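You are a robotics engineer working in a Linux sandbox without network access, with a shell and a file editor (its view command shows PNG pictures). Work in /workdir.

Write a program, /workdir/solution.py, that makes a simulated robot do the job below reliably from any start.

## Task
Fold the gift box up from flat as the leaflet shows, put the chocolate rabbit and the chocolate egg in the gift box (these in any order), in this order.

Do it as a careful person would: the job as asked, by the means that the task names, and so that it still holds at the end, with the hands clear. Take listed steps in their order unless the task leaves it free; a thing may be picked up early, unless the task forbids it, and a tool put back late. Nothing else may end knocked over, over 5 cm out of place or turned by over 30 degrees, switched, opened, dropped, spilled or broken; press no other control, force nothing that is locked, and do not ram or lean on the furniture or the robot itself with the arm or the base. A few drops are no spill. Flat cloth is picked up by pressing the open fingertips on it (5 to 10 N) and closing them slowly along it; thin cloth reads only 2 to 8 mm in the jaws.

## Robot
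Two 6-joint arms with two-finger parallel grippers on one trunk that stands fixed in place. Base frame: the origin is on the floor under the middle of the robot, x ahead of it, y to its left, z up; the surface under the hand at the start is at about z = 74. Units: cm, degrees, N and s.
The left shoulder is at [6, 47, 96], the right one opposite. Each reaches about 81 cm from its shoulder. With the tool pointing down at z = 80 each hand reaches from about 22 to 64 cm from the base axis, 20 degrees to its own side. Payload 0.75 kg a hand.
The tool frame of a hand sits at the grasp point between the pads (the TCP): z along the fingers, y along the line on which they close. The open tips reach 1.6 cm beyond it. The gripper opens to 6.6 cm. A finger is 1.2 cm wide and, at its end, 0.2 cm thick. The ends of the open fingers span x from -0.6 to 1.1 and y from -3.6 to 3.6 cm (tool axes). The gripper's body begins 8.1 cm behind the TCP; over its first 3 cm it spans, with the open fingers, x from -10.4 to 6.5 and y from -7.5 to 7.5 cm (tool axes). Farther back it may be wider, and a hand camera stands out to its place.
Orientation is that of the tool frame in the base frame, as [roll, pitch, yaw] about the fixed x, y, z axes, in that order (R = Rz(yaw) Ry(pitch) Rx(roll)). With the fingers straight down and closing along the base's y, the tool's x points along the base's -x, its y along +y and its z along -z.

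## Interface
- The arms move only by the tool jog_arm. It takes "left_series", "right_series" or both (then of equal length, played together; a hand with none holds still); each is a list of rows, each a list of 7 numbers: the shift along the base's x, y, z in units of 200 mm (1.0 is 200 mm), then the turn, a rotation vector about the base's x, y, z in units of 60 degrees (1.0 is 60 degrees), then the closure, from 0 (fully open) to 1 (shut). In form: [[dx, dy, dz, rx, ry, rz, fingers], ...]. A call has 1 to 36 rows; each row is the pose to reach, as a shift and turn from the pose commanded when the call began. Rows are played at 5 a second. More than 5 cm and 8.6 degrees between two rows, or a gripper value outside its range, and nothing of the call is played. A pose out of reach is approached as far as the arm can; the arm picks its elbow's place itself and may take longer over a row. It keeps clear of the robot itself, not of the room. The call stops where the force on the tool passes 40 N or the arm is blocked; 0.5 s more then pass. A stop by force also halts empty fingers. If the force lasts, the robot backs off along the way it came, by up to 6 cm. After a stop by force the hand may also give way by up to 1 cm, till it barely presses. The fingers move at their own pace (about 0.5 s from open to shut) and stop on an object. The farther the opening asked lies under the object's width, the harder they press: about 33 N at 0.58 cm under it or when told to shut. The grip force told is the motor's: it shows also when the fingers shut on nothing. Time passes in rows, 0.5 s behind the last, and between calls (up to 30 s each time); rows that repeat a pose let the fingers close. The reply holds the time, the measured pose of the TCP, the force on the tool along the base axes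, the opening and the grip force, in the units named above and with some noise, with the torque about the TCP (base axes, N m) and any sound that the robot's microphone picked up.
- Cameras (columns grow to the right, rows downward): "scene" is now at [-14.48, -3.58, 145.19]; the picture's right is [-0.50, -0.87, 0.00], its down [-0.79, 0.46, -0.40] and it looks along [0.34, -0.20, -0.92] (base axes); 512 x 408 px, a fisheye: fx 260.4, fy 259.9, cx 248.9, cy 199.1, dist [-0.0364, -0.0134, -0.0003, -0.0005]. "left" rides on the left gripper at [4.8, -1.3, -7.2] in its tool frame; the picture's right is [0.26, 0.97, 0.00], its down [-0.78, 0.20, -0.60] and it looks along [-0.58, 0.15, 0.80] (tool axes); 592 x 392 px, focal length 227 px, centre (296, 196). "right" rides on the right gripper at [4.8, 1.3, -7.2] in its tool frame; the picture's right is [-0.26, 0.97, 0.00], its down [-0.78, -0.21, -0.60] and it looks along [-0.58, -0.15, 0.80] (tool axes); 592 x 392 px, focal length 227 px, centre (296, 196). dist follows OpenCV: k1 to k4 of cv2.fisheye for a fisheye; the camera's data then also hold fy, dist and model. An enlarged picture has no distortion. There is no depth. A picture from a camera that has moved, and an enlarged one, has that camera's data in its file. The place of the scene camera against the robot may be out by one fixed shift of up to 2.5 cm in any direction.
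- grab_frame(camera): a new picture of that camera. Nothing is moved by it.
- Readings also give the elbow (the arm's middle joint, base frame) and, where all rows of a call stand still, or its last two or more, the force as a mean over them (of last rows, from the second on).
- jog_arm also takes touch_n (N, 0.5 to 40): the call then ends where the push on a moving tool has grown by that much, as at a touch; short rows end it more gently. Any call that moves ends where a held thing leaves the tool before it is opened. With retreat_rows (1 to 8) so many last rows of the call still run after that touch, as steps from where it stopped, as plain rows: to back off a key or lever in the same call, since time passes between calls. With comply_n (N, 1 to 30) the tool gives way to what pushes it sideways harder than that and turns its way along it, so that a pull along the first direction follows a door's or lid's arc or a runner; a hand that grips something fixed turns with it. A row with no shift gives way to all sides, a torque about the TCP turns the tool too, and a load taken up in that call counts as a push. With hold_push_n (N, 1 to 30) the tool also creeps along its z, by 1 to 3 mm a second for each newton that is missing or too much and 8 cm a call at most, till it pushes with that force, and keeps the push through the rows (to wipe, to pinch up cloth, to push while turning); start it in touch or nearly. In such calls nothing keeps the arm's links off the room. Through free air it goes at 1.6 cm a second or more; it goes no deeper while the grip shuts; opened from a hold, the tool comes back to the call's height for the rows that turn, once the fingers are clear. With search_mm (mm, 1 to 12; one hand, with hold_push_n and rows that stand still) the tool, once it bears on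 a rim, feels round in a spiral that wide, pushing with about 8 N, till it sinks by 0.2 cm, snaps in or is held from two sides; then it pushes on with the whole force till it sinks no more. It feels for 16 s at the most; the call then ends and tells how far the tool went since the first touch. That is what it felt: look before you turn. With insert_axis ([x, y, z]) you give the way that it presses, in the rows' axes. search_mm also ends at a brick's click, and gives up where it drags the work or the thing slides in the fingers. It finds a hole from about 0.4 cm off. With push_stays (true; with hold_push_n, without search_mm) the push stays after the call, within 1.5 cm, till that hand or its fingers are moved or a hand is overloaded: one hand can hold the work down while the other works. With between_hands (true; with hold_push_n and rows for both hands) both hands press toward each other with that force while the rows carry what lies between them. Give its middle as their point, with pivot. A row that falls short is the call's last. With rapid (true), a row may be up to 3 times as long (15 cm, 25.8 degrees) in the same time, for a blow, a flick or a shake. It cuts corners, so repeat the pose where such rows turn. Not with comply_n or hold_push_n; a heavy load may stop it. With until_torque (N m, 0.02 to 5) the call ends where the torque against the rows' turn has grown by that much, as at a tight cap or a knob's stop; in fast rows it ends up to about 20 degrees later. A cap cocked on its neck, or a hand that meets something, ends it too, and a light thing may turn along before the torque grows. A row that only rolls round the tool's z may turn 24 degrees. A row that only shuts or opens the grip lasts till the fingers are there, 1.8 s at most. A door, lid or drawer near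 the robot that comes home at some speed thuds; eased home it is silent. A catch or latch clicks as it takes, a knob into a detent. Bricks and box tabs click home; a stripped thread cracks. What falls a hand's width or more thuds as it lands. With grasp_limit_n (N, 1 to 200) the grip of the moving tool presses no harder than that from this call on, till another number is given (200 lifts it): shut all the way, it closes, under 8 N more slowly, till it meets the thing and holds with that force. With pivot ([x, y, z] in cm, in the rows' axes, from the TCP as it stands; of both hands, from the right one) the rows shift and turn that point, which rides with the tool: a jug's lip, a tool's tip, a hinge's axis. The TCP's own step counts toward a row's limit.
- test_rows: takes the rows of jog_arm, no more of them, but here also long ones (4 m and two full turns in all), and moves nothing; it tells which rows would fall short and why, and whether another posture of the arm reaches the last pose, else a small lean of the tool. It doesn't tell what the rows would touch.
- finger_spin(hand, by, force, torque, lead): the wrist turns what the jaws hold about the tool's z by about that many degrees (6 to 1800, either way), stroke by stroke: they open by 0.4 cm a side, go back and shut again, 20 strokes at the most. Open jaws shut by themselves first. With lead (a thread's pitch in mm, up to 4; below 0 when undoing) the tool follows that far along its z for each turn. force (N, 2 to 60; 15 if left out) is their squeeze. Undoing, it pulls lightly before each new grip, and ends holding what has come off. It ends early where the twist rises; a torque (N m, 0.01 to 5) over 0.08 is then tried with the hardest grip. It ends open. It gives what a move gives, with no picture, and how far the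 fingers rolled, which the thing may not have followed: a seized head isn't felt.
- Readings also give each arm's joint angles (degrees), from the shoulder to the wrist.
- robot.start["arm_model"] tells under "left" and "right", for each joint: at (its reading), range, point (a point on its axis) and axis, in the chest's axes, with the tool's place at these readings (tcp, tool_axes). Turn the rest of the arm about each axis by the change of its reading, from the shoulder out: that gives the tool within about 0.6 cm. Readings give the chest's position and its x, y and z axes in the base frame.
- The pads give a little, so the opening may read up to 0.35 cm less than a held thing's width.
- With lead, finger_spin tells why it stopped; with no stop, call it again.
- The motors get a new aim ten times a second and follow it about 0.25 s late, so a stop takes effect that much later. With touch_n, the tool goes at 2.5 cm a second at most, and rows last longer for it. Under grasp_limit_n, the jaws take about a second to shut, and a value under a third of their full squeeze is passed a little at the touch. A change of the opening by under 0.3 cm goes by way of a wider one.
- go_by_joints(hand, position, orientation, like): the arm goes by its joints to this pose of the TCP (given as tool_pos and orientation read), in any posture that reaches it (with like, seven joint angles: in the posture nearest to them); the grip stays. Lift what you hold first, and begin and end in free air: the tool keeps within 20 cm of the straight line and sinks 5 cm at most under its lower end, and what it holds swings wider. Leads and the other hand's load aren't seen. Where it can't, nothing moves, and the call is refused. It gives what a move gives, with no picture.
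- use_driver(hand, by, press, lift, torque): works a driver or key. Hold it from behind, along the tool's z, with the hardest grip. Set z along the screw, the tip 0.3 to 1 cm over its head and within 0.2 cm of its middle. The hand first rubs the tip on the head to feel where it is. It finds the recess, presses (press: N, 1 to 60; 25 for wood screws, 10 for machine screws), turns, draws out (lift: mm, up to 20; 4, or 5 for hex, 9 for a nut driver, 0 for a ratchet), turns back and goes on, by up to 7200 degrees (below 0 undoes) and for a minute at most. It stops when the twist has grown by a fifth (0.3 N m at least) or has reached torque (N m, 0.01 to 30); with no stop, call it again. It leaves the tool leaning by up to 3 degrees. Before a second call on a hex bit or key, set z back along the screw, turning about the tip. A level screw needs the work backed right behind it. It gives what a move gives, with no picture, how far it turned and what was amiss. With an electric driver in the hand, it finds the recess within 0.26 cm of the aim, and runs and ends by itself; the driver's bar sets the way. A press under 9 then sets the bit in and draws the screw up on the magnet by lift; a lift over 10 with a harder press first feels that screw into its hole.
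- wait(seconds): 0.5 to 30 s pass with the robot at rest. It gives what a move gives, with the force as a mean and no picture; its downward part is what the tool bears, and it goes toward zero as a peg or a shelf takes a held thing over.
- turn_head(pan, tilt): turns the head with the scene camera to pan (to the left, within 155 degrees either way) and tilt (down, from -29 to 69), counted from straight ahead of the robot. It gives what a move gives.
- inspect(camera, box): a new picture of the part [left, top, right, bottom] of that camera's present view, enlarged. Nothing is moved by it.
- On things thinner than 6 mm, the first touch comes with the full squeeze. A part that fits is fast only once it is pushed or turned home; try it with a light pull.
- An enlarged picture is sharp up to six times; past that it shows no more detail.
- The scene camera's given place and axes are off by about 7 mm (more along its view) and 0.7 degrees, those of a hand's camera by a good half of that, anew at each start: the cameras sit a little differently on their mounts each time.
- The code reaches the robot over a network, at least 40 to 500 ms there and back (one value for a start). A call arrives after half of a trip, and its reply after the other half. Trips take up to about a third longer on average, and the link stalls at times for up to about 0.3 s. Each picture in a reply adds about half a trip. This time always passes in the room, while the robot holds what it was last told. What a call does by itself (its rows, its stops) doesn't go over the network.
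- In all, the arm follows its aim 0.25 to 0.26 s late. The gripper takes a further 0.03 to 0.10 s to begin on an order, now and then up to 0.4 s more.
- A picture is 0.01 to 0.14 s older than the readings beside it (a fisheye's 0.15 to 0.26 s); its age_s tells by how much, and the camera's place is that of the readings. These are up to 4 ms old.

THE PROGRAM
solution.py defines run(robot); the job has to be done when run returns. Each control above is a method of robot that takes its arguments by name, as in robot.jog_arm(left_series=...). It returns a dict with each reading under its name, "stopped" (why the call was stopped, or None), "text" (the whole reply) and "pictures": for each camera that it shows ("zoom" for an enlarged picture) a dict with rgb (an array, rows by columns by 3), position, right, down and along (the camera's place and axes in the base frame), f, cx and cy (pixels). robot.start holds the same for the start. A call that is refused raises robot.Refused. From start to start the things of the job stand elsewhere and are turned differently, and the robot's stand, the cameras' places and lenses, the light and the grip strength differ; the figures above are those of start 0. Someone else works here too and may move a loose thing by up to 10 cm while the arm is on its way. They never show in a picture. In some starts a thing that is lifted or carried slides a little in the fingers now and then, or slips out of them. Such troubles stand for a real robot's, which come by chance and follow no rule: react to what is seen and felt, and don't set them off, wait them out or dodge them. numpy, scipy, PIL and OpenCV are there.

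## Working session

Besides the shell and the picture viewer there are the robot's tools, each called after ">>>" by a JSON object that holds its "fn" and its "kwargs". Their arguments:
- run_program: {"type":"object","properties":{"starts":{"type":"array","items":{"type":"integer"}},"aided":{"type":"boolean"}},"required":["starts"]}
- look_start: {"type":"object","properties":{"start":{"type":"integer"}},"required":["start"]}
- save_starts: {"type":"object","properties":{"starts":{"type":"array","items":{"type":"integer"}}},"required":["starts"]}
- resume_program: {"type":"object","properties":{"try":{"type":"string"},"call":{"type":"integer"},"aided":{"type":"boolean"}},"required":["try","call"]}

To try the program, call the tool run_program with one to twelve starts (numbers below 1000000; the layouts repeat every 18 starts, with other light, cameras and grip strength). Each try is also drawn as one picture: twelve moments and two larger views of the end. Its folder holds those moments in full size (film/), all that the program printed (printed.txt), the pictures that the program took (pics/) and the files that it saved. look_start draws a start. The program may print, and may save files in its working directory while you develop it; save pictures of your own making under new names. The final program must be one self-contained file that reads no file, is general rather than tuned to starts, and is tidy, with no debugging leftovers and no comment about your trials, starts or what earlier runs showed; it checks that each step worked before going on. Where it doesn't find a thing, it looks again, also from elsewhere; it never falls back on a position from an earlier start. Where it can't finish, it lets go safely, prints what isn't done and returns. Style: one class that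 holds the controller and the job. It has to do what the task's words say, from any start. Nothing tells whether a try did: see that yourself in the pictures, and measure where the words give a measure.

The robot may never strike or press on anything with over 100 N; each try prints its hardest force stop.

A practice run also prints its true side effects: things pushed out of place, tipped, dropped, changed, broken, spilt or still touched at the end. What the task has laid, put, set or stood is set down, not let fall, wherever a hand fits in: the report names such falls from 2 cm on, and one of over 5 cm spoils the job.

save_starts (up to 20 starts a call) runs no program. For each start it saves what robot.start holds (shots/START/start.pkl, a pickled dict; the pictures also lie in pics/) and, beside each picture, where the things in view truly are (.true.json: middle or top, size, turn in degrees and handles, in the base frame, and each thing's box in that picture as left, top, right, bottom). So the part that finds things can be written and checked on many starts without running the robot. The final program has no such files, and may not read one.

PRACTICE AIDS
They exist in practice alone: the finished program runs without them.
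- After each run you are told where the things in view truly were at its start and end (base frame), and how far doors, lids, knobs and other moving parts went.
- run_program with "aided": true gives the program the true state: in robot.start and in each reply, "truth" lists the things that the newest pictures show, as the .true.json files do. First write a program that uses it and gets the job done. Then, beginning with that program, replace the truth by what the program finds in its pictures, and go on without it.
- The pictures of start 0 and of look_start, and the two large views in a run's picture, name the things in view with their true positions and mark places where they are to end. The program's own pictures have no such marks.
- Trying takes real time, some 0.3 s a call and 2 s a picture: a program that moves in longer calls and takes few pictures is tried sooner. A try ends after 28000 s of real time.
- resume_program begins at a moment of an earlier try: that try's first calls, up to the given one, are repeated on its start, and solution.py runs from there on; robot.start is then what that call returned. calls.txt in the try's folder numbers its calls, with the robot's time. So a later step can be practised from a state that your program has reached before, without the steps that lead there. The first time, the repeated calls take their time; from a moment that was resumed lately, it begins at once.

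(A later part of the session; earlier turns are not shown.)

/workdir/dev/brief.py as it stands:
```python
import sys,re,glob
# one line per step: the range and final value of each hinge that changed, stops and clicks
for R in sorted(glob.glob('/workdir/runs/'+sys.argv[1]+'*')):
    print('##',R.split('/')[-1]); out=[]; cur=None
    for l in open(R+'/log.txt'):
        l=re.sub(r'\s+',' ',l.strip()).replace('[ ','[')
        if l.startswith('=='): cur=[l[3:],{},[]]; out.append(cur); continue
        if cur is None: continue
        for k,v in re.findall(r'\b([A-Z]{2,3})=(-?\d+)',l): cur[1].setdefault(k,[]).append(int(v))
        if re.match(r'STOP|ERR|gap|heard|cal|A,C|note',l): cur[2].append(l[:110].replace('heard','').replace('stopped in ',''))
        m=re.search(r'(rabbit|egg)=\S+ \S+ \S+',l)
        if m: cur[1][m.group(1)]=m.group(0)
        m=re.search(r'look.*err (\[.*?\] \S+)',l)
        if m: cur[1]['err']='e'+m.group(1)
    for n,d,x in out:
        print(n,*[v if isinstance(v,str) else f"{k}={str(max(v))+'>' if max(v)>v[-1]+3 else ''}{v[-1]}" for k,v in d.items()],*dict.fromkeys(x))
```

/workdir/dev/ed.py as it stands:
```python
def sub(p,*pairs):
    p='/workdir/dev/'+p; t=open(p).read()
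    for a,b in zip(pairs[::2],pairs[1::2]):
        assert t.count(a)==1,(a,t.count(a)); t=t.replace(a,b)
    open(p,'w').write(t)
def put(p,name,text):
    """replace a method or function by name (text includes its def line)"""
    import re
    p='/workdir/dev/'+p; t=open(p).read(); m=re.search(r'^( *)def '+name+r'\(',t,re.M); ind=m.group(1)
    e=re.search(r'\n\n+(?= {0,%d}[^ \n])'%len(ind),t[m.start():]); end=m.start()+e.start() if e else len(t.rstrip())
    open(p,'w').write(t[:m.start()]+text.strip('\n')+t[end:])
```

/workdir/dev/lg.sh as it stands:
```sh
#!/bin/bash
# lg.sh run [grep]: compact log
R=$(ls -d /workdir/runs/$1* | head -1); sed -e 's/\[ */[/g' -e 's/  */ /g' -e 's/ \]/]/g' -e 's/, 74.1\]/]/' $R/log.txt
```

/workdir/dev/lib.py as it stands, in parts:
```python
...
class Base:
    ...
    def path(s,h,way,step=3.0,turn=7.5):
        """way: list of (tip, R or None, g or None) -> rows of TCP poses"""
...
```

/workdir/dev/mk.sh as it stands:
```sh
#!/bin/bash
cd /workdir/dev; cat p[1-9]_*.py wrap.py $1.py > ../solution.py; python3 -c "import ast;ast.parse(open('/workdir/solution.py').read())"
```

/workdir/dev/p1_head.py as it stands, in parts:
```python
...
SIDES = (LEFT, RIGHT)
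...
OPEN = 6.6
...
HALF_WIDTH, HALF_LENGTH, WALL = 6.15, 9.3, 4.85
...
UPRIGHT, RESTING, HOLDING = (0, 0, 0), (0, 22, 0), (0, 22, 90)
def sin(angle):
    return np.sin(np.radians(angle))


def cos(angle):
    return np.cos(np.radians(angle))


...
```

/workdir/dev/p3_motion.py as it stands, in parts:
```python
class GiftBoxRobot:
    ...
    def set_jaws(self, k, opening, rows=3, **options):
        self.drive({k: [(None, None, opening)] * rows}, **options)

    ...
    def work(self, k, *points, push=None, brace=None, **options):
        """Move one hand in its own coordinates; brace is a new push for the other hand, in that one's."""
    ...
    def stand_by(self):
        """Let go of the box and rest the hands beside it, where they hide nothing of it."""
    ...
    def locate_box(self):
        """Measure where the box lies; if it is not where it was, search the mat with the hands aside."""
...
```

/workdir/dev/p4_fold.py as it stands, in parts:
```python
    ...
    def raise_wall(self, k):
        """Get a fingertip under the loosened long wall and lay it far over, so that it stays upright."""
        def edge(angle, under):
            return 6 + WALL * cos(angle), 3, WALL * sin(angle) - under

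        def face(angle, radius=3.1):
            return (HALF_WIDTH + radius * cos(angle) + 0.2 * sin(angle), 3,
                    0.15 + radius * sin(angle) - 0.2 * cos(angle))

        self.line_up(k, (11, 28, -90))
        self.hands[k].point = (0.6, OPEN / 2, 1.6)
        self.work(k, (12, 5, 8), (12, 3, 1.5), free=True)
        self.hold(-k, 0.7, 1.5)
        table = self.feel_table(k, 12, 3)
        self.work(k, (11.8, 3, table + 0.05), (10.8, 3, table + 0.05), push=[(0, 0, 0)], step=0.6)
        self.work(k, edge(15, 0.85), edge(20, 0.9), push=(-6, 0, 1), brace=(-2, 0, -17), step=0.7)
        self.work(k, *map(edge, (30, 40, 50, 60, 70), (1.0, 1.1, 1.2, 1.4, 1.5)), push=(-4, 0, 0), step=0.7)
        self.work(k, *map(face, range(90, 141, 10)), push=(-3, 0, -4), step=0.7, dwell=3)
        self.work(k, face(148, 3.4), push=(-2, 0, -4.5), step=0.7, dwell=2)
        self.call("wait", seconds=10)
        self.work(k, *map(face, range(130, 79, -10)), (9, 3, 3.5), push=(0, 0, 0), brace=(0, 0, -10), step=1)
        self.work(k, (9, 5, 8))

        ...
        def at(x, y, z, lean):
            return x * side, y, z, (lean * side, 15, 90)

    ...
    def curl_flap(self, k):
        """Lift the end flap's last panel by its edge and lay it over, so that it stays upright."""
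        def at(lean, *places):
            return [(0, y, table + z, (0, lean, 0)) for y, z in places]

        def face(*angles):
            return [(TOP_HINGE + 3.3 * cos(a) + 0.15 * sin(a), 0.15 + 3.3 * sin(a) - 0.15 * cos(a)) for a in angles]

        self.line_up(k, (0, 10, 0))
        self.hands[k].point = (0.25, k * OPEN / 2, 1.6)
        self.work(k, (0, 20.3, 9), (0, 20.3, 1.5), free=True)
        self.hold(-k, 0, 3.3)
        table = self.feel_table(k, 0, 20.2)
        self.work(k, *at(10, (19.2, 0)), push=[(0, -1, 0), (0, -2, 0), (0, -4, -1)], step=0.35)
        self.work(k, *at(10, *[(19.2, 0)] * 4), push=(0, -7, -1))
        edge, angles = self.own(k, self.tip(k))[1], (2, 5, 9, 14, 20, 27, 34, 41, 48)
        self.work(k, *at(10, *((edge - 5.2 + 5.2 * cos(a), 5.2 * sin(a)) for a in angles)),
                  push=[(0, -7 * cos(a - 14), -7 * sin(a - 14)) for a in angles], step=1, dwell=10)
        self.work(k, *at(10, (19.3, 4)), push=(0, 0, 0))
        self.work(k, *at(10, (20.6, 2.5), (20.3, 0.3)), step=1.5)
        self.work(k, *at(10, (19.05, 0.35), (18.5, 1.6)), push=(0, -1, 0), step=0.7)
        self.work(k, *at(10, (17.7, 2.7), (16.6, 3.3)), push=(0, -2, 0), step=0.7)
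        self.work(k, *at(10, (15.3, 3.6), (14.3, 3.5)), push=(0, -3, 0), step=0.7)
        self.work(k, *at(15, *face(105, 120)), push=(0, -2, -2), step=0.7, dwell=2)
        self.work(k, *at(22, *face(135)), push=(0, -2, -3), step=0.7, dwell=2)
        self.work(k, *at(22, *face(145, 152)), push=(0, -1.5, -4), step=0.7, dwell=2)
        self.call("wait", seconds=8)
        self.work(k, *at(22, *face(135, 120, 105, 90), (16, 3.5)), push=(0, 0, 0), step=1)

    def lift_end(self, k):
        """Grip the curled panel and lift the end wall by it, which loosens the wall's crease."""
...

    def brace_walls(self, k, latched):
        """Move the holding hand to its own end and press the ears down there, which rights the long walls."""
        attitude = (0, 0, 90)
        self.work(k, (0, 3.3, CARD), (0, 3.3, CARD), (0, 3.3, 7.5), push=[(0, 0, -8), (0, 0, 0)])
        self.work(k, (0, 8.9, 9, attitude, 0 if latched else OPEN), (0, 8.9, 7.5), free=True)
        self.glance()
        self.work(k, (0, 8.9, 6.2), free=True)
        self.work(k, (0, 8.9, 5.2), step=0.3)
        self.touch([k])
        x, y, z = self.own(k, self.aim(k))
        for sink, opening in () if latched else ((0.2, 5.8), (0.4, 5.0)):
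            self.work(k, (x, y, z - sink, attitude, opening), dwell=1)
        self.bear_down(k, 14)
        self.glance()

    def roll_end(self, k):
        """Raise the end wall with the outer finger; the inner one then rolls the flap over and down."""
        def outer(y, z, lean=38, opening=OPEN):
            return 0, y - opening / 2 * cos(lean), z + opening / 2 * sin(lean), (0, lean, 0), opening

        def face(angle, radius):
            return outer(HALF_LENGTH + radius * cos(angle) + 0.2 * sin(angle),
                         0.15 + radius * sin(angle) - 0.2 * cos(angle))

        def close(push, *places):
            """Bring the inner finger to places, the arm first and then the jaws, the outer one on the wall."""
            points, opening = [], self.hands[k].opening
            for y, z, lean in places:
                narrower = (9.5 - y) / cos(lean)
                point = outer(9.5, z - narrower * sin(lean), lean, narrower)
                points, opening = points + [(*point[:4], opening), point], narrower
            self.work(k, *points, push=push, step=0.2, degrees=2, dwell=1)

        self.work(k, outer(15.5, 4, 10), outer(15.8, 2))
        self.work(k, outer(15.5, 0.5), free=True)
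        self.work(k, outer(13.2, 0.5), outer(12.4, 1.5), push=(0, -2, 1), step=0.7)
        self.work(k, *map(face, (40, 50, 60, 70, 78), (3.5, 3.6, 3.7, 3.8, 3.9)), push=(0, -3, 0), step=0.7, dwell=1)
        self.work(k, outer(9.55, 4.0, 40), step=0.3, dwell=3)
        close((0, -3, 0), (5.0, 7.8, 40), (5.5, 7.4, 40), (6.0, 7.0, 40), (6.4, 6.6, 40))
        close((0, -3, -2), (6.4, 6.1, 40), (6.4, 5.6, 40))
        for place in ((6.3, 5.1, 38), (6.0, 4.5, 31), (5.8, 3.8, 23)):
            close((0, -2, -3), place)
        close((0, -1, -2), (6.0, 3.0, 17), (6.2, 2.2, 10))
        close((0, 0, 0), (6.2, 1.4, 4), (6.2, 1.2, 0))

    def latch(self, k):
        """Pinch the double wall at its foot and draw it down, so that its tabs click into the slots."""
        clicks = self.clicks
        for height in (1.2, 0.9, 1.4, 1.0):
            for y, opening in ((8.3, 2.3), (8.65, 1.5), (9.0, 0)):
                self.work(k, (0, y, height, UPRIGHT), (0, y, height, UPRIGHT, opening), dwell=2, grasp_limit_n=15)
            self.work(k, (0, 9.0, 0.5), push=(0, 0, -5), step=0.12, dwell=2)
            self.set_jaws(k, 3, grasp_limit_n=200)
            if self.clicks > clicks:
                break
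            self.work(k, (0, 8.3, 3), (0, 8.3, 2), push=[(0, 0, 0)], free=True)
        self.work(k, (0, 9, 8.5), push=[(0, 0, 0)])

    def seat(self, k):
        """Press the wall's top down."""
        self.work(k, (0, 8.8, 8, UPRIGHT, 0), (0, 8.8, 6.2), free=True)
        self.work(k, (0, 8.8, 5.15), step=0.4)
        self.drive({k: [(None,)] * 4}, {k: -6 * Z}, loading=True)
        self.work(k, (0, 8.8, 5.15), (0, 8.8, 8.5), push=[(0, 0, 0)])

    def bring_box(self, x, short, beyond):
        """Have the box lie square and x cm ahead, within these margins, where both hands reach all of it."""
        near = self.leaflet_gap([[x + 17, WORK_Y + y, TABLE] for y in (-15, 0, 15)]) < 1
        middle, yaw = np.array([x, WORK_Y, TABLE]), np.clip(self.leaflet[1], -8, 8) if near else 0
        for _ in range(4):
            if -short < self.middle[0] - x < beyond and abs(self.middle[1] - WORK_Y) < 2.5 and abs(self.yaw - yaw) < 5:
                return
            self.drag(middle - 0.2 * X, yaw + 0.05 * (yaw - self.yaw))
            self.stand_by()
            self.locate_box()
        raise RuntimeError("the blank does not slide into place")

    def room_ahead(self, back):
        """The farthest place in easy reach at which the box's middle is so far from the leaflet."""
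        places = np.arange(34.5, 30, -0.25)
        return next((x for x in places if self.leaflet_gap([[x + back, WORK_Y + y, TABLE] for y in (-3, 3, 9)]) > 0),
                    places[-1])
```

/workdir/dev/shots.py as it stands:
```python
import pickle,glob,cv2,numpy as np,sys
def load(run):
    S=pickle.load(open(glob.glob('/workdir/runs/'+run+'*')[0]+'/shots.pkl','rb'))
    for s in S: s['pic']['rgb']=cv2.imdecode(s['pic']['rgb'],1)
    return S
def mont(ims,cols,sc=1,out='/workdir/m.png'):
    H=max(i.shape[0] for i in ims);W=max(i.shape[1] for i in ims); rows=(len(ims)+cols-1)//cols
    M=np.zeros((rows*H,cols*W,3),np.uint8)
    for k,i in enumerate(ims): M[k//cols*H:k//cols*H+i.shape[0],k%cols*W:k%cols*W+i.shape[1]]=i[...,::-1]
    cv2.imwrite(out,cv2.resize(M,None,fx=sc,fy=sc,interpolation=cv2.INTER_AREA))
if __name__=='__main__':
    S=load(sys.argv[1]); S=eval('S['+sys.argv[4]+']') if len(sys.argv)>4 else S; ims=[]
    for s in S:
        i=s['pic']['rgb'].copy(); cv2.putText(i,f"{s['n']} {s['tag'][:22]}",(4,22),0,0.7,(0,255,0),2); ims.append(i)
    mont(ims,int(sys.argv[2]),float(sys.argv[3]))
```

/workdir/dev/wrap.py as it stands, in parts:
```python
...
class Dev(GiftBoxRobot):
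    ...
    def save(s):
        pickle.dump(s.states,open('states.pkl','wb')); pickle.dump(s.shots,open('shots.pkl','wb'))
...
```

```bash
cd /workdir
sed -n '1,3p;98,101p;226,229p' runs/071_start3/calls.txt | cut -c1-150; wc -l runs/071_start3/calls.txt; tail -3 runs/071_start3/log.txt | cut -c1-100
cd dev; python3 - <<'E'
from ed import *
sub('p4_fold.py',
"""        def face(angle, radius=3.1):
""","""        def face(angle, radius=4.0):
""",
"""        self.work(k, *map(face, range(90, 141, 10)), push=(-3, 0, -4), step=0.7, dwell=3)
        self.work(k, face(148, 3.4), push=(-2, 0, -4.5), step=0.7, dwell=2)
""","""        self.work(k, *map(face, (90, 100, 110, 120, 130, 138), (3.2, 3.5, 3.8, 4, 4, 4)), push=(-3, 0, -3.5), step=0.7)
        self.work(k, face(150), push=(-4.5, 0, -7), step=0.2, dwell=2)
""",
"""(2, 5, 9, 14, 20, 27, 34, 41, 48)""","""(2, 5, 9, 14, 20, 26, 32, 38)""",
"""        self.work(k, *at(10, (19.3, 4)), push=(0, 0, 0))
        self.work(k, *at(10, (20.6, 2.5), (20.3, 0.3)), step=1.5)
        self.work(k, *at(10, (19.05, 0.35), (18.5, 1.6)), push=(0, -1, 0), step=0.7)
        self.work(k, *at(10, (17.7, 2.7), (16.6, 3.3)), push=(0, -2, 0), step=0.7)
        self.work(k, *at(10, (15.3, 3.6), (14.3, 3.5)), push=(0, -3, 0), step=0.7)
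        self.work(k, *at(15, *face(105, 120)), push=(0, -2, -2), step=0.7, dwell=2)
""","""        self.work(k, *at(10, (19.5, 3.2)), push=(0, 0, 0))
        self.work(k, *at(10, (20.6, 2.2), (20.3, 0.2)), step=1.5)
        self.work(k, *at(10, (19.1, 0.25), (18.5, 1.7)), push=(0, -1.5, 0), step=0.5)
        self.work(k, *at(10, (17.5, 3.4)), push=(0, -2.5, 0), step=0.5)
        self.work(k, *at(10, (15.7, 4.7)), push=(0, -2.5, 0), step=0.5)
        self.work(k, *at(10, (13.9, 5)), push=(0, -2.5, -1), step=0.7)
        self.work(k, *at(15, (13, 4.1), *face(120)), push=(0, -2, -2), step=0.7, dwell=2)
""")
put('p4_fold.py','roll_end','''
    def roll_end(self, k):
        """Raise the end wall with the outer finger and hold it there, while the inner one rolls the flap in."""
        def outer(y, z, lean=38, opening=OPEN):
            return 0, y - opening / 2 * cos(lean), z + opening / 2 * sin(lean), (0, lean, 0), opening

        def face(angle, radius):
            return outer(HALF_LENGTH + radius * cos(angle) + 0.2 * sin(angle),
                         0.15 + radius * sin(angle) - 0.2 * cos(angle))

        self.work(k, outer(15.5, 4, 10), outer(15.8, 2))
        self.work(k, outer(15.5, 0.5), free=True)
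        self.work(k, outer(13.2, 0.5), outer(12.4, 1.5), push=(0, -2, 1), step=0.7)
        self.work(k, *map(face, (40, 50, 60, 70, 78), (3.5, 3.6, 3.7, 3.8, 3.9)), push=(0, -3, 0), step=0.7, dwell=1)
        self.work(k, outer(9.35, 4.1), push=(0, -4, 0), step=0.3, dwell=3)
        self.work(k, *(outer(9.35, 4.1, 38 - 1.25 * i, OPEN - 0.41 * i) for i in range(1, 9)), step=0.15, dwell=1)
        opening = self.hands[k].opening
        self.work(k, *(outer(9.35, 4.2, lean, opening) for lean in (21, 14)), push=(0, -3.5, -1.5), degrees=2.5, dwell=1)
        self.work(k, *(outer(9.35, 4.1, lean, opening) for lean in (7, 0)), push=(0, -3, -3.5), degrees=2.5, dwell=1)
        self.work(k, outer(9.35, 3, 0, opening), push=(0, -2, -4), step=0.25, dwell=1)
        self.work(k, outer(9.35, 2, 0, opening), push=(0, -1.5, -3.5), step=0.25, dwell=1)
        self.work(k, outer(9.35, 1.7, 0, 2.9), outer(9.35, 1.5, 0, 2.5), push=(0, -1, -2), step=0.12, dwell=1)
        self.work(k, outer(9.35, 1.4, 0, 2.1), outer(9.35, 1.3, 0, 1.7), push=(0, -1, -1), step=0.12, dwell=1)
''')
put('p4_fold.py','latch','''
    def latch(self, k):
        """Pinch the double wall at its foot and ease the pinch while drawing it down: its tabs click into the slots."""
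        clicks = self.clicks
        for _ in range(3):
            self.work(k, (0, 8.95, 1.3, UPRIGHT, 0), push=(0, 0, 0), step=0.15, dwell=5, grasp_limit_n=18)
            for height, squeeze in ((1.0, 10), (0.8, 6), (0.6, 3.5)):
                self.work(k, (0, 8.95, height), push=(0, 0, -4), step=0.08, dwell=3, grasp_limit_n=squeeze)
            self.set_jaws(k, 2.6, grasp_limit_n=200)
            if self.clicks > clicks:
                break
            self.work(k, (0, 8.5, 2.2), (0, 8.5, 1.3), push=[(0, 0, 0)], free=True)
        self.work(k, (0, 9, 8.5), push=[(0, 0, 0)])
''')
t=open('p4_fold.py').read()
import re
a=t.index('    def brace_walls'); b=t.index('    def roll_end'); t=t[:a]+t[b:]
a=t.index('    def seat'); b=t.index('    def bring_box'); t=t[:a]+t[b:]
open('p4_fold.py','w').write(t)
E
cat > e11.py <<'E'
def run(robot):
    s=Dev(robot,('071_start3',99))
    def do(f,*a):
        f(*a); s.stand_by(); s.locate_box()
    try:
        A=s.room_ahead(16)
        do(s.raise_wall,-1)
        s.bring_box(A,1.5,0.8); do(s.raise_wall,1)
        s.bring_box(34.5,1.5,2)
        for k in SIDES: do(s.fold_ears,k,(k,-k))
        do(s.right_walls,-1)
        for k in SIDES:
            s.curl_flap(k); s.lift_end(k); s.roll_end(k); do(s.latch,k)
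    except RuntimeError as e: print('ERR',e)
    finally: s.save()
E
./mk.sh e11
```

```text
1 0.9 s jog_arm
2 3.5 s jog_arm
3 4.9 s turn_head
98 168.0 s jog_arm
99 168.2 s inspect
100 172.2 s jog_arm
101 175.2 s jog_arm
226 417.5 s jog_arm
227 417.7 s inspect
228 421.5 s jog_arm
229 423.4 s jog_arm
389 runs/071_start3/calls.txt
#386 l[0.9 8.4 9.5] e[-0.  -0.3  0.5] F9 w0.0
#387 l[ 3.6 21.7 14.4] e[-0.1 -0.2  0.4] F16 w0.0 r[-0.1 20.  14. ] e[-0.1  0.1  0. ] F15 w3.0
#389 look [34.   8.8] 6.5 scale 0.998 err [-0.3 -0. ] 1.5 
```

>>> {"fn": "resume_program", "kwargs": {"try": "071_start3", "call": 99, "aided": true}}

```text
start 3: the program ran to its end; ended at 665 s after 253 calls; force stops 0; side effects: none; picture: runs/072_start3/film.png
truly, at the start (base frame, cm): gift box middle [45.9, 3.8, 74.1], turned -70.0 degrees; chocolate rabbit middle [54.0, 38.2, 77.9], turned -67.0 degrees; gift box inside top [46.2, 3.9, 74.3], turned -70.0 degrees; chocolate egg middle [36.2, -21.5, 75.5], turned -137.0 degrees; gift box left inner wall middle [39.9, 19.9, 74.1], turned to 0.0 degrees (shut 90.0, open 0.0); gift box left wall top middle [40.9, 17.4, 74.1], turned to 0.0 degrees (shut 90.0, open 0.0); gift box left outer wall middle [41.8, 14.8, 74.1], turned to 0.0 degrees (shut 90.0, open 0.0); gift box left front ear middle [33.9, 11.8, 74.1], turned to 0.0 degrees (shut 90.0, open 0.0); gift box left back ear middle [49.7, 17.7, 74.1], turned to 0.0 degrees (shut 90.0, open 0.0); gift box front wall middle [37.8, 0.8, 74.1], turned to 0.0 degrees (shut 90.0, open 0.0); gift box right front ear middle [42.0, -10.1, 74.1], turned to 0.0 degrees (shut 90.0, open 0.0); gift box back wall middle [53.9, 6.8, 74.1], turned to 0.0 degrees (shut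 90.0, open 0.0); gift box right outer wall middle [49.9, -7.2, 74.1], turned to 0.0 degrees (shut 90.0, open 0.0); gift box right wall top middle [50.9, -9.8, 74.1], turned to 0.0 degrees (shut 90.0, open 0.0); gift box right inner wall middle [51.8, -12.3, 74.1], turned to 0.0 degrees (shut 90.0, open 0.0)
truly, at the end (base frame, cm): gift box middle [35.7, 1.0, 74.1], turned -88.0 degrees; chocolate rabbit middle [54.0, 38.2, 77.9], turned -67.0 degrees; gift box inside top [36.1, 1.1, 74.3], turned -88.0 degrees; chocolate egg middle [36.4, -22.7, 75.5], turned -145.0 degrees; gift box right wall top middle [36.1, -8.0, 79.0], turned to 81.5 degrees (shut 90.0, open 0.0); gift box left inner wall middle [35.2, 14.7, 80.6], turned to 13.6 degrees (shut 90.0, open 0.0); gift box right outer wall middle [36.1, -8.3, 76.6], turned to 89.4 degrees (shut 90.0, open 0.0); gift box right inner wall middle [36.0, -7.6, 76.7], turned to 97.6 degrees (shut 90.0, open 0.0); gift box right front ear middle [32.4, -8.1, 76.6], turned to 89.5 degrees (shut 90.0, open 0.0); gift box left wall top middle [35.3, 13.7, 78.1], turned to 6.1 degrees (shut 90.0, open 0.0); gift box left outer wall middle [35.3, 11.9, 76.0], turned to 49.5 degrees (shut 90.0, open 0.0); gift box left back ear middle [39.0, 10.2, 76.6], turned to 89.9 degrees (shut 90.0, open 0.0); gift box left front ear middle [31.8, 9.9, 76.6], turned to 89.4 degrees (shut 90.0, open 0.0); gift box back wall middle [42.0, 1.3, 76.6], turned to 86.5 degrees (shut 90.0, open 0.0); gift box front wall middle [29.4, 0.8, 76.6], turned to 86.1 degrees (shut 90.0, open 0.0); leaflet middle [69.5, -6.0, 87.3], turned -98.0 degrees
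truly, parts that move: gift box left inner wall turns from 90 (shut) to 0 (open) degrees: 0 at the start, 0 to 32.2 on the way, 13.6 at the end; gift box left wall top turns from 90 (shut) to 0 (open) degrees: 0 at the start, -5.9 to 36.5 on the way, 6.1 at the end; gift box left outer wall turns from 90 (shut) to 0 (open) degrees: 0 at the start, -0.1 to 89.9 on the way, 49.5 at the end; gift box left front ear turns from 90 (shut) to 0 (open) degrees: 0 at the start, -27.9 to 165.1 on the way, 89.4 at the end; gift box left back ear turns from 90 (shut) to 0 (open) degrees: 0 at the start, -31.1 to 163.1 on the way, 89.9 at the end; gift box front wall turns from 90 (shut) to 0 (open) degrees: 0 at the start, 0 to 146.1 on the way, 86.1 at the end; gift box right front ear turns from 90 (shut) to 0 (open) degrees: 0 at the start, -27.9 to 158.6 on the way, 89.5 at the end; gift box back wall turns from 90 (shut) to 0 (open) degrees: 0 at the start, 0 to 147.4 on the way, 86.5 at the end
```

```bash
cd /workdir; python3 dev/brief.py 072 | head -8; dev/lg.sh 072 | awk '/== curl_flap/{f=1} f' | grep -vE "^#[0-9]+ [lr]\[[^]]*\] e\[[^]]*\] F[0-9]+ w[0-9.]+ ?$" | cut -c1-140
```

```text
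## 072_start3
raise_wall(-1,) #99 BW=10 FW=143>87 egg=[36.2, -21.5, 75.5]-137,0 LFE=-13 RFE=-13 e[-0.2 0.1] 1.2 gap -0.3
drag(array([34.3, 4. , 74. ]), np.float64(-0.05893212658751787)) #121 e[-0.2 0. ] 0.7
raise_wall(1,) #131 BW=142>88 LBE=-15 RBE=-15 e[-0.1 0.1] 0.9
fold_ears(1, (1, -1)) #153 LBE=162>72 BW=79 LFE=165>92 FW=76 e[-0.2 0.1] 0.9
fold_ears(-1, (-1, 1)) #180 RBE=170>75 BW=82>71 FW=88>76 RFE=158>88 e[-0.2 0.1] 0.8
right_walls(-1,) #207 FW=92>87 BW=84 RBE=113>95 RFE=105>88 e[-0.1 0.1] 0.7
curl_flap(1,) #227 LIW=22>9 LWT=27>11 LOW=50>28 BW=82 LBE=80
== curl_flap(1,) #227
#228 l[0.2 14.9 10.9] e[0.2 -0.1 -0.1] F14 w6.6 r[-0.2 10.8 11.] e[-0.2 -0.2 0.] F10 w0.0
#235 glance [0. 0.] err [-0.2 0.1]
#240 l[0.3 17.9 3.6] e[0.3 -0.3 0.3] F11 w6.6 LIW=22 LWT=24
#241 l[0.2 19.3 3.5] e[0.2 -0.2 0.2] F17 w6.6 LIW=7 LWT=8
#243 l[0.1 18.5 2.] e[0.1 -0. 0.2] F11 w6.6 LIW=13 LOW=3 LWT=15
#244 l[0.2 17.4 3.8] e[0.2 -0.1 0.4] F11 w6.6 LIW=19 LOW=9 LWT=22
#245 l[0.3 15.4 5.2] e[0.3 -0.3 0.5] F11 w6.6 LIW=21 LOW=22 LWT=27
#246 l[0.3 13.9 5.1] e[0.3 0. 0.1] F19 w6.6 BW=82 LBE=75 LIW=18 LOW=36 LWT=25
#247 l[0.2 12.4 3.1] e[0.2 -0.2 -0.] F12 w6.6 LBE=80 LIW=9 LOW=48 LWT=13
#248 l[0.1 11.8 2.7] e[0.1 -0.1 0.] F15 w6.6 LOW=50 LWT=11
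#249 l[-0.1 11.3 1.5] e[-0.1 -0. -0.4] F11 w6.6 LOW=48
#251 l[0.2 15.8 3.9] e[0.2 -0.2 0.3] F16 w6.6 LOW=28
== lift_end(1,) #251
#252 l[0. 14.1 5.1] e[0. -0.1 0.1] F16 w4.0 LOW=31
#253 l[0.3 14.2 2.4] e[0.3 0.1 0.2] F16 w4.0 LIW=13 LOW=26 LWT=17
#254 l[0.3 14.1 2.4] e[0.3 -0. 0.2] F13 w0.2 LIW=32 LOW=20 LWT=36
#255 l[0.1 11.9 5.3] e[0.1 -0.4 0.1] F18 w0.2 LBE=82 LIW=24 LOW=58 LWT=26
#256 l[-0. 12.9 4.4] e[-0. -0.4 0.2] F20 w0.2 LOW=45 LWT=30
#257 l[0. 13. 4.4] e[0. -0.3 0.2] F17 w5.3 LIW=15 LOW=36 LWT=18
== roll_end(1,) #257
#258 l[-0.1 13.1 3.8] e[-0.1 -0.1 -0.2] F5 w6.6 LOW=29 LWT=16
#260 l[0.1 9.4 3.9] e[0.1 -0.4 0.4] F11 w6.6 LOW=36
#261 l[-0.1 7.6 6.] e[-0.1 -0.1 0.] F11 w6.6 LBE=86 LOW=73
#262 l[-0. 6.4 6.2] e[-0. -0.3 0.1] F12 w6.6 LBE=89 LOW=89
 STOP stopped in row 17 (left hand): the held thing left the tool; the commanded pose is now the measured one
#264 l[-0. 7.6 5.1] e[-0. -0.3 0.3] F8 w3.4 box=[35.2, 3.6]-89,0 LIW=9 LWT=3
#267 l[-0.2 7.9 2.7] e[-0.2 0.2 -0.3] F7 w3.4 LOW=85
#268 l[-0.2 7.9 1.8] e[-0.2 0.2 -0.2] F7 w3.4 LOW=82
== latch(1,) #270
#271 l[0. 9. 1.3] e[0. 0. 0.] F18 w0.5 LFE=89 LOW=89
#273 l[0. 9. 1.3] e[0. 0.1 0.5] F18 w0.6 LIW=11 LOW=87
#274 l[0.1 9.2 1.1] e[0.1 0.2 0.5] F19 w0.7 LIW=16 LOW=81 LWT=10
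#275 l[-0.1 9.5 0.4] e[-0.1 0.5 -0.2] F10 w2.6 LIW=30 LOW=66 LWT=26
#276 l[0. 8.9 1.2] e[0. 0.4 -0.1] F17 w2.6 LIW=13 LOW=74 LWT=9
#277 l[0.1 9. 1.4] e[0.1 0. 0.1] F17 w0.5 LIW=9 LOW=90 LWT=2
#279 l[0.1 9. 1.3] e[0.1 0.1 0.5] F19 w0.6 LIW=11 LOW=88 LWT=4
#280 l[0.1 9.1 1.1] e[0.1 0.1 0.5] F25 w0.8 LIW=18 LOW=82 LWT=8
#281 l[0. 9.1 0.4] e[0. 0.2 -0.2] F13 w2.6 LIW=28 LOW=69 LWT=24
#282 l[-0.1 8.4 1.2] e[-0.1 -0.1 -0.1] F15 w2.6 LIW=14 LOW=78 LWT=8
#283 l[0. 8.9 1.4] e[0. -0. 0.1] F15 w0.5 LIW=4 LOW=90 LWT=-6
#286 l[0.1 8.9 1.3] e[0.1 -0. 0.7] F23 w0.6 LIW=5
#287 l[0.1 9. 0.9] e[0.1 0.1 0.3] F17 w2.7 LIW=24 LOW=70 LWT=15
#288 l[0.1 8.5 1.4] e[0.1 -0. 0.1] F13 w2.6 LIW=13 LOW=78 LWT=6
#290 l[0.1 8.8 8.8] e[0.1 -0.2 0.3] F10 w2.6 r[-0. 3.5 0.6] e[-0. 0.2 0.1] F8 w0.0 LOW=75
#291 r[0.1 3.3 9.1] e[0.1 -0. 0.1] F9 w0.0 box=[35.4, 1.0, 74.2]-89,0 LOW=60
#292 l[1.9 20.5 14.5] e[-0.2 -0.3 0.5] F12 w2.6 r[-0.6 21.1 14.1] e[0.1 0. 0.1] F16 w0.0 LOW=50
#294 look [35.3 1.1] 2.1 scale 1.000 err [-0.1 0.1] 1.1 
== curl_flap(-1,) #294
#295 r[0.1 15.1 11.] e[0.1 0.1 -0.] F12 w6.6 l[-0. 10.8 11.1] e[-0. -0.2 0.1] F14 w0.0
#299 l[-0.3 3.2 0.4] e[-0.3 -0.1 -0.] F10 w0.0 egg=[36.4, -22.4, 75.5]-143,0
#302 glance [0.1 -0.1] err [-0.1 0.1]
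#305 r[0.1 19.6 -0.] e[0.1 0.4 -0.1] F28 w6.6 egg=[36.4, -22.7, 75.5]-145,0
#307 r[0.1 18.5 2.8] e[0.1 0.3 -0.6] F13 w6.6 RIW=15 RWT=17
#308 r[0.4 19.6 3.] e[0.4 0.1 -0.3] F17 w6.6 RIW=0 RWT=3
#310 r[0.3 19.1 1.] e[0.3 0.6 -0.8] F13 w6.6 RIW=4 RWT=7
#311 r[0.1 18.1 3.1] e[0.1 0.6 -0.4] F12 w6.6 RIW=20 RWT=21
#312 r[0.2 15.7 4.3] e[0.2 -0. -0.5] F17 w6.6 RIW=35 ROW=13 RWT=23
#313 r[0.2 14.1 4.5] e[0.2 0.2 -0.6] F18 w6.6 RIW=40 ROW=11 RWT=44
#314 r[0.2 12.5 2.8] e[0.2 -0.2 -0.4] F12 w6.6 RIW=38 ROW=-0 RWT=92
#315 r[0.2 12.1 2.3] e[0.2 0.2 -0.4] F15 w6.6 RIW=35 RWT=111
#316 r[0.2 11.5 1.3] e[0.2 0.2 -0.7] F15 w6.6 RBE=100 RFE=100 RWT=136
#318 r[0.3 16. 3.2] e[0.3 -0. -0.4] F17 w6.6 RBE=95 RFE=88 RIW=19 RWT=84
== lift_end(-1,) #318
#321 r[0.3 14. 1.8] e[0.3 -0.2 -0.4] F13 w0.2 RIW=17 ROW=2 RWT=73
#322 r[0.4 12. 4.8] e[0.4 -0.3 -0.4] F16 w0.2 RIW=15 ROW=44 RWT=52
#323 r[0.4 13.1 3.7] e[0.4 -0.2 -0.4] F24 w0.2 ROW=28 RWT=60
#324 r[0.2 13.5 3.8] e[0.2 0.2 -0.3] F15 w5.3 ROW=20 RWT=67
== roll_end(-1,) #324
#327 r[-0.1 9.7 3.6] e[-0.1 -0.1 0.1] F11 w6.6 ROW=38
#328 r[0.1 7.8 5.5] e[0.1 0.1 -0.5] F12 w6.6 ROW=79
#329 r[-0.1 7. 5.7] e[-0.1 0.3 -0.4] F21 w6.6 RFE=92 ROW=91
#330 r[-0. 7.8 4.6] e[-0. -0.1 -0.3] F18 w3.4 box=[35.7, 1.2]-88,0 RBE=97 RFE=102 RIW=18 RWT=75
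#331 r[0.2 7.4 4.6] e[0.2 -0.3 -0.] F18 w3.4 RFE=93 RIW=23 RWT=78
#332 r[0.2 7.3 3.9] e[0.2 -0.4 -0.2] F20 w3.4 BW=85 RBE=94 RFE=90 RIW=26 RWT=91
#333 r[0.3 7.5 2.8] e[0.3 -0.2 -0.2] F8 w3.3 BW=86 RBE=92 RIW=36 RWT=99
#334 r[0.4 7.5 1.6] e[0.4 -0.2 -0.4] F10 w3.4 RIW=47
#335 r[0.2 8. 1.3] e[0.2 -0.1 -0.2] F7 w2.5 RBE=89 RIW=61 ROW=89
#336 r[0.2 8.2 1.4] e[0.2 -0.3 0.1] F19 w2.0 RIW=78 RWT=86
== latch(-1,) #336
#337 r[0.2 8.5 1.5] e[0.2 -0.5 0.2] F12 w1.4 RIW=100 RWT=72
#338 r[0.2 8.5 1.5] e[0.2 -0.4 0.5] F15 w1.3 RIW=103
#340 r[0.2 8.5 1.] e[0.2 -0.4 0.4] F13 w1.4 RWT=71
#343 r[0.1 8.7 1.1] e[0.1 -0.2 -0.2] F15 w0.8 RIW=108
#345 r[0.1 8.7 1.1] e[0.1 -0.2 0.3] F15 w0.8 ROW=90 RWT=73
#346 r[0.1 8.7 1.] e[0.1 -0.3 0.4] F16 w0.8 RIW=106 RWT=75
 heard: click, click
#347 r[0.1 8.7 1.1] e[0.1 -0.2 0.5] F1 w2.6 RIW=98 RWT=82
#349 l[-0.1 3.5 0.5] e[-0. 0.1 -0.] F8 w0.0 r[-0.3 8.9 8.6] e[-0.3 -0.1 0.1] F9 w2.6
#351 l[2.3 23.6 14.3] e[0.3 -0.3 0.3] F16 w0.0 r[-0.6 18. 14.1] e[-0.1 -0.1 0.1] F15 w2.6
#352 look [35.6 1.1] 3.2 scale 1.000 err [-0.1 0.1] 1.2 
```

```bash
cd /workdir/dev; python3 - <<'E'
from ed import *
sub('p4_fold.py',
"""        self.work(k, *at(10, (19.1, 0.25), (18.5, 1.7)), push=(0, -1.5, 0), step=0.5)
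        self.work(k, *at(10, (17.5, 3.4)), push=(0, -2.5, 0), step=0.5)
        self.work(k, *at(10, (15.7, 4.7)), push=(0, -2.5, 0), step=0.5)
        self.work(k, *at(10, (13.9, 5)), push=(0, -2.5, -1), step=0.7)
        self.work(k, *at(15, (13, 4.1), *face(120)), push=(0, -2, -2), step=0.7, dwell=2)
""","""        self.work(k, *at(10, (19.05, 0.25), (18.5, 1.5)), push=(0, -1, 0), step=0.6)
        self.work(k, *at(10, (17.7, 2.6), (16.6, 3.2)), push=(0, -2, 0), step=0.6)
        self.work(k, *at(10, (15.3, 3.4), (14.3, 3.3)), push=(0, -3, 0), step=0.6)
        self.work(k, *at(15, *face(105, 120)), push=(0, -2, -2), step=0.7, dwell=2)
""",
"""        self.work(k, *at(22, *face(145, 152)), push=(0, -1.5, -4), step=0.7, dwell=2)""",
"""        self.work(k, *at(22, *face(145, 155)), push=(0, -1.5, -4), step=0.7, dwell=2)""")
put('p4_fold.py','latch','''
    def latch(self, k):
        """Pinch the double wall at its foot and ease the pinch while drawing it down: its tabs click into the slots."""
        clicks = self.clicks
        for _ in range(3):
            self.work(k, (0, 8.95, 1.5, UPRIGHT, 0), push=(0, 0, 0), step=0.15, dwell=5, grasp_limit_n=200)
            for height, squeeze, press in ((1.1, 9, 9), (0.8, 5, 7), (0.6, 3, 4)):
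                self.work(k, (0, 8.95, height), push=[(0, 0, -press)], step=0.08, dwell=3, grasp_limit_n=squeeze)
            self.set_jaws(k, 2.6, grasp_limit_n=200)
            if self.clicks > clicks:
                break
            self.work(k, (0, 8.5, 2.2), (0, 8.5, 1.5), push=[(0, 0, 0)], free=True)
        self.work(k, (0, 9, 8.5), push=[(0, 0, 0)])
''')
sub('p4_fold.py',"outer(9.35, 1.4, 0, 2.1), outer(9.35, 1.3, 0, 1.7)","outer(9.35, 1.5, 0, 2.1), outer(9.35, 1.5, 0, 1.7)",
"outer(9.35, 1.7, 0, 2.9), outer(9.35, 1.5, 0, 2.5)","outer(9.35, 1.8, 0, 2.9), outer(9.35, 1.6, 0, 2.5)")
E
cat > e12.py <<'E'
def run(robot):
    s=Dev(robot,('072_start3',227))
    def do(f,*a):
        f(*a); s.stand_by(); s.locate_box()
    try:
        for k in SIDES:
            s.curl_flap(k); s.lift_end(k); s.roll_end(k); do(s.latch,k)
    except RuntimeError as e: print('ERR',e)
    finally: s.save()
E
./mk.sh e12; sed -n 226,228p ../runs/072_start3/calls.txt
cat > lc.sh <<'E'
#!/bin/bash
# lc.sh run from-pattern: only lines with changes
/workdir/dev/lg.sh $1 | awk "/$2/{f=1} f" | grep -vE "^#[0-9]+( [lr]\[[^]]*\] e\[[^]]*\] F[0-9]+ w[0-9.]+)+ ?$" | sed -e 's/stopped in //' -e 's/; the commanded.*//' | cut -c1-130
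E
chmod +x lc.sh
```

```text
226 415.2 s jog_arm
227 415.4 s inspect
228 419.0 s jog_arm
```

>>> {"fn": "resume_program", "kwargs": {"try": "072_start3", "call": 227, "aided": true}}

```text
start 3: the program ran to its end; ended at 626 s after 105 calls; force stops 0; side effects: none; picture: runs/073_start3/film.png
truly, at the start (base frame, cm): gift box middle [45.9, 3.8, 74.1], turned -70.0 degrees; chocolate rabbit middle [54.0, 38.2, 77.9], turned -67.0 degrees; gift box inside top [46.2, 3.9, 74.3], turned -70.0 degrees; chocolate egg middle [36.2, -21.5, 75.5], turned -137.0 degrees; gift box left inner wall middle [39.9, 19.9, 74.1], turned to 0.0 degrees (shut 90.0, open 0.0); gift box left wall top middle [40.9, 17.4, 74.1], turned to 0.0 degrees (shut 90.0, open 0.0); gift box left outer wall middle [41.8, 14.8, 74.1], turned to 0.0 degrees (shut 90.0, open 0.0); gift box left front ear middle [33.9, 11.8, 74.1], turned to 0.0 degrees (shut 90.0, open 0.0); gift box left back ear middle [49.7, 17.7, 74.1], turned to 0.0 degrees (shut 90.0, open 0.0); gift box front wall middle [37.8, 0.8, 74.1], turned to 0.0 degrees (shut 90.0, open 0.0); gift box right front ear middle [42.0, -10.1, 74.1], turned to 0.0 degrees (shut 90.0, open 0.0); gift box back wall middle [53.9, 6.8, 74.1], turned to 0.0 degrees (shut 90.0, open 0.0); gift box right outer wall middle [49.9, -7.2, 74.1], turned to 0.0 degrees (shut 90.0, open 0.0); gift box right wall top middle [50.9, -9.8, 74.1], turned to 0.0 degrees (shut 90.0, open 0.0); gift box right inner wall middle [51.8, -12.3, 74.1], turned to 0.0 degrees (shut 90.0, open 0.0)
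truly, at the end (base frame, cm): gift box middle [35.5, 4.2, 74.1], turned -88.0 degrees; chocolate rabbit middle [54.0, 38.2, 77.9], turned -67.0 degrees; gift box inside top [35.9, 4.2, 74.3], turned -88.0 degrees; chocolate egg middle [36.2, -21.5, 75.5], turned -137.0 degrees; gift box left wall top middle [35.2, 13.2, 79.0], turned to 82.8 degrees (shut 90.0, open 0.0); gift box right wall top middle [35.8, -4.9, 79.0], turned to 82.8 degrees (shut 90.0, open 0.0); gift box left outer wall middle [35.2, 13.5, 76.6], turned to 89.4 degrees (shut 90.0, open 0.0); gift box right outer wall middle [35.8, -5.2, 76.6], turned to 89.4 degrees (shut 90.0, open 0.0); gift box left back ear middle [38.8, 13.3, 76.6], turned to 89.5 degrees (shut 90.0, open 0.0); gift box left inner wall middle [35.3, 12.8, 76.7], turned to 96.3 degrees (shut 90.0, open 0.0); gift box right inner wall middle [35.8, -4.5, 76.7], turned to 96.3 degrees (shut 90.0, open 0.0); gift box right back ear middle [39.4, -4.7, 76.6], turned to 89.5 degrees (shut 90.0, open 0.0); gift box right front ear middle [32.2, -5.0, 76.6], turned to 89.5 degrees (shut 90.0, open 0.0); gift box left front ear middle [31.6, 13.0, 76.6], turned to 89.5 degrees (shut 90.0, open 0.0); gift box back wall middle [41.8, 4.3, 76.6], turned to 86.7 degrees (shut 90.0, open 0.0); gift box front wall middle [29.2, 4.0, 76.6], turned to 86.5 degrees (shut 90.0, open 0.0)
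truly, parts that move: gift box left inner wall turns from 90 (shut) to 0 (open) degrees: 0 at the start, 0 to 108.6 on the way, 96.3 at the end; gift box left wall top turns from 90 (shut) to 0 (open) degrees: 0 at the start, 0 to 141.3 on the way, 82.8 at the end; gift box left outer wall turns from 90 (shut) to 0 (open) degrees: 0 at the start, -0.1 to 90.6 on the way, 89.4 at the end; gift box left front ear turns from 90 (shut) to 0 (open) degrees: 0 at the start, -27.9 to 165 on the way, 89.5 at the end; gift box left back ear turns from 90 (shut) to 0 (open) degrees: 0 at the start, -30.2 to 165.5 on the way, 89.5 at the end; gift box front wall turns from 90 (shut) to 0 (open) degrees: 0 at the start, 0 to 146.6 on the way, 86.5 at the end; gift box right front ear turns from 90 (shut) to 0 (open) degrees: 0 at the start, -27.9 to 157.4 on the way, 89.5 at the end; gift box back wall turns from 90 (shut) to 0 (open) degrees: 0 at the start, 0 to 147.2 on the way, 86.7 at the end
```

```bash
cd /workdir; dev/lc.sh 073 "== curl"
```

```text
== curl_flap(1,) #227
#228 l[0.2 14.9 11.] e[0.2 -0.1 -0.] F13 w6.6 r[-0.2 10.8 11.] e[-0.2 -0.2 0.] F14 w0.0 egg=[36.2, -21.5, 75.5]-137,0 rabbit=[54.0
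#235 glance [-0. 0.1] err [-0.2 0.1]
#240 l[0.3 18. 3.6] e[0.3 -0.3 0.3] F12 w6.6 LIW=24 LWT=22
#241 l[0.2 19.3 3.5] e[0.2 -0.2 0.2] F16 w6.6 LIW=8 LWT=7
#243 l[0.1 18.5 1.7] e[0.1 0. 0.1] F13 w6.6 LIW=16 LWT=15
#244 l[0.3 16.6 3.5] e[0.3 -0. 0.2] F17 w6.6 LIW=23 LOW=12 LWT=23
#245 l[0.2 14.2 3.4] e[0.2 -0.1 0.1] F20 w6.6 LIW=25 LWT=60
#246 l[0.3 12.7 3.1] e[0.3 0.1 -0.1] F16 w6.6 LIW=22 LOW=7 LWT=98
#247 l[0.1 11.9 2.8] e[0.1 -0. 0.1] F14 w6.6 LBE=81 LWT=113
#248 l[0.2 11.2 1.6] e[0.2 -0.1 -0.2] F12 w6.6 LBE=94 LFE=94 LIW=20 LOW=-0 LWT=138
#250 l[0.3 15.8 3.8] e[0.3 -0.2 0.2] F16 w6.6 LBE=92 LFE=92 LIW=11 LWT=84
== lift_end(1,) #250
#253 l[0.2 14.2 2.2] e[0.2 0. 0.] F10 w0.2 LIW=6
#254 l[0.4 12.3 5.5] e[0.4 0. 0.3] F16 w0.2 LIW=4 LOW=40 LWT=65
#255 l[0.3 13.3 4.3] e[0.3 0. 0.2] F19 w0.2 LOW=24 LWT=73
#256 l[0.2 13.2 4.4] e[0.2 -0.1 0.3] F20 w5.3 LIW=7 LOW=17
== roll_end(1,) #256
#259 l[0. 9.6 3.9] e[0. -0.2 0.4] F10 w6.6 LOW=34
#260 l[-0.1 7.5 6.1] e[-0.1 -0.2 0.1] F12 w6.6 LOW=74
#261 l[-0. 6.5 6.2] e[-0. -0.3 0.1] F16 w6.6 LOW=88
#262 l[-0. 7.6 5.] e[-0. -0.3 0.2] F14 w3.4 box=[35.3, 3.8]-90,0 LOW=90
#263 l[0.3 7.6 4.8] e[0.3 -0.1 0.2] F19 w3.4 LIW=9 LWT=78
#264 l[0.4 7.7 4.2] e[0.4 -0. 0.1] F19 w3.4 BW=85 LIW=14 LWT=93
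#265 l[0.1 7.7 3.1] e[0.1 0. 0.1] F9 w3.3 LIW=28 LWT=100
#266 l[0.1 7.7 2.1] e[0.1 0. 0.1] F11 w3.4 LFE=90 LIW=39
 STOP row 5 (left hand): the held thing left the tool
#268 l[0.1 8.2 1.6] e[0.1 0.1 0.] F10 w2.5 LIW=55
#269 l[0.1 8.3 1.6] e[0.1 -0.2 0.1] F23 w2.1 LBE=89 LIW=62 LOW=89 LWT=97
== latch(1,) #269
#270 l[0. 8.9 1.8] e[0. -0. 0.3] F12 w0.9 LIW=109 LWT=70
 heard: click, click
#271 l[-0.1 9. 1.1] e[-0.1 0. 0.] F14 w0.9 LIW=99 LWT=82
#274 l[-0.2 9.2 0.3] e[-0.2 0.2 -0.3] F10 w2.6 LIW=97
#279 look [35.1 4.] 1.6 scale 0.999 err [-0.1 0.1] 1.6 
== curl_flap(-1,) #279
#287 glance [-0. 0.] err [-0.2 0.1]
#292 r[-0.2 17.7 3.7] e[-0.2 -0.4 0.4] F9 w6.6 box=[35.3, 4.2]-89,0 RIW=24 RWT=22
#293 r[0.1 19.2 3.4] e[0.1 -0.3 0.2] F17 w6.6 RIW=8 RWT=6
#295 r[0. 18.4 1.6] e[0. -0.1 0.1] F10 w6.6 RIW=16 RWT=14
#296 r[-0.2 16.5 3.4] e[-0.2 -0.1 0.2] F19 w6.6 RIW=27 ROW=6 RWT=26
#297 r[-0.2 14. 3.7] e[-0.2 -0.3 0.4] F20 w6.6 ROW=8 RWT=57
#298 r[-0.2 12.5 3.3] e[-0.2 -0.1 0.1] F15 w6.6 RIW=25 ROW=5 RWT=95
#299 r[-0.1 11.9 2.7] e[-0.1 -0. 0.1] F18 w6.6 ROW=1 RWT=115
#300 r[-0.1 11.1 1.5] e[-0.1 -0.1 -0.2] F18 w6.6 RBE=99 RFE=99 RIW=22 RWT=142
#302 r[0.1 15.7 3.8] e[0.1 -0.3 0.2] F17 w6.6 RBE=94 RFE=87 RIW=12 RWT=86
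== lift_end(-1,) #302
#305 r[0. 13.8 2.3] e[0. -0.3 0.1] F12 w0.2 RWT=79
#306 r[0.2 11.8 5.3] e[0.2 -0.5 0.1] F24 w0.2 RIW=10 ROW=42 RWT=59
#307 r[0.2 12.9 4.2] e[0.2 -0.4 0.] F25 w0.2 ROW=25 RWT=69
#308 r[-0. 13.1 4.3] e[-0. -0.2 0.2] F19 w5.3 ROW=18
== roll_end(-1,) #308
#311 r[-0. 9.7 3.7] e[-0. -0.1 0.1] F11 w6.6 ROW=37
#312 r[0.1 7.8 5.5] e[0.1 0.1 -0.4] F10 w6.6 ROW=78
#313 r[0.1 6.9 6.] e[0.1 0.2 -0.2] F23 w6.6 RFE=91 ROW=91
#314 r[0.1 7.7 4.9] e[0.1 -0.2 0.] F18 w3.4 RFE=94 RWT=77
#315 r[0.3 7.4 4.7] e[0.3 -0.4 0.] F18 w3.4 RFE=90 RWT=88
#316 r[0.3 7.3 4.1] e[0.3 -0.4 0.] F23 w3.4 RIW=19 RWT=94
#317 r[0.4 7.4 2.9] e[0.4 -0.3 -0.1] F10 w3.4 RIW=34 RWT=100
#318 r[0.4 7.4 2.] e[0.4 -0.3 -0.] F7 w3.4 RIW=43
 STOP row 4 (right hand): the held thing left the tool
 STOP row 5 (right hand): the held thing left the tool
#321 r[0.3 7.8 1.6] e[0.3 -0.3 0.] F25 w2.5 RBE=90 RIW=57
#322 r[0.3 8. 1.7] e[0.3 -0.5 0.2] F22 w2.1 RIW=68 ROW=89 RWT=93
== latch(-1,) #322
#323 r[0.2 8.5 1.9] e[0.2 -0.4 0.4] F9 w0.9 RIW=110 ROW=90 RWT=70
 heard: click, click
#324 r[0.2 8.6 1.4] e[0.2 -0.4 0.3] F18 w0.9 RIW=99 RWT=82
#327 r[0.2 8.6 0.7] e[0.2 -0.4 0.1] F2 w2.6 RIW=96
#332 look [35.4 4.2] 2.9 scale 0.999 err [-0.1 0.] 0.9 
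```

```bash
cd /workdir; cp dev/p4_fold.py dev/p4_073.bak; python3 - <<'E'
import sys; sys.path.insert(0,'dev')
from shots import *
S=load('072_start3')+load('073_start3')
print([(s['n'],s['tag'][:10],s['pic']['rgb'].shape[:2]) for s in S])
ims=[s['pic']['rgb'] for s in S if s['n'] in(121,153,180,227,279,332)]
mont(ims[:6],3,0.75)
E
```

```text
[(107, 'raise_wall', (512, 512)), (121, 'raise_wall', (512, 512)), (131, 'drag(array', (512, 512)), (139, 'raise_wall', (512, 512)), (153, 'raise_wall', (512, 512)), (160, 'fold_ears(', (512, 512)), (180, 'fold_ears(', (512, 512)), (187, 'fold_ears(', (512, 512)), (207, 'fold_ears(', (512, 512)), (214, 'right_wall', (512, 512)), (227, 'right_wall', (512, 512)), (235, 'curl_flap(', (512, 512)), (293, 'latch(1,)', (512, 512)), (294, 'latch(1,)', (512, 512)), (302, 'curl_flap(', (512, 512)), (352, 'latch(-1,)', (512, 512)), (235, 'curl_flap(', (512, 512)), (279, 'latch(1,)', (512, 512)), (287, 'curl_flap(', (512, 512)), (332, 'latch(-1,)', (512, 512))]
```

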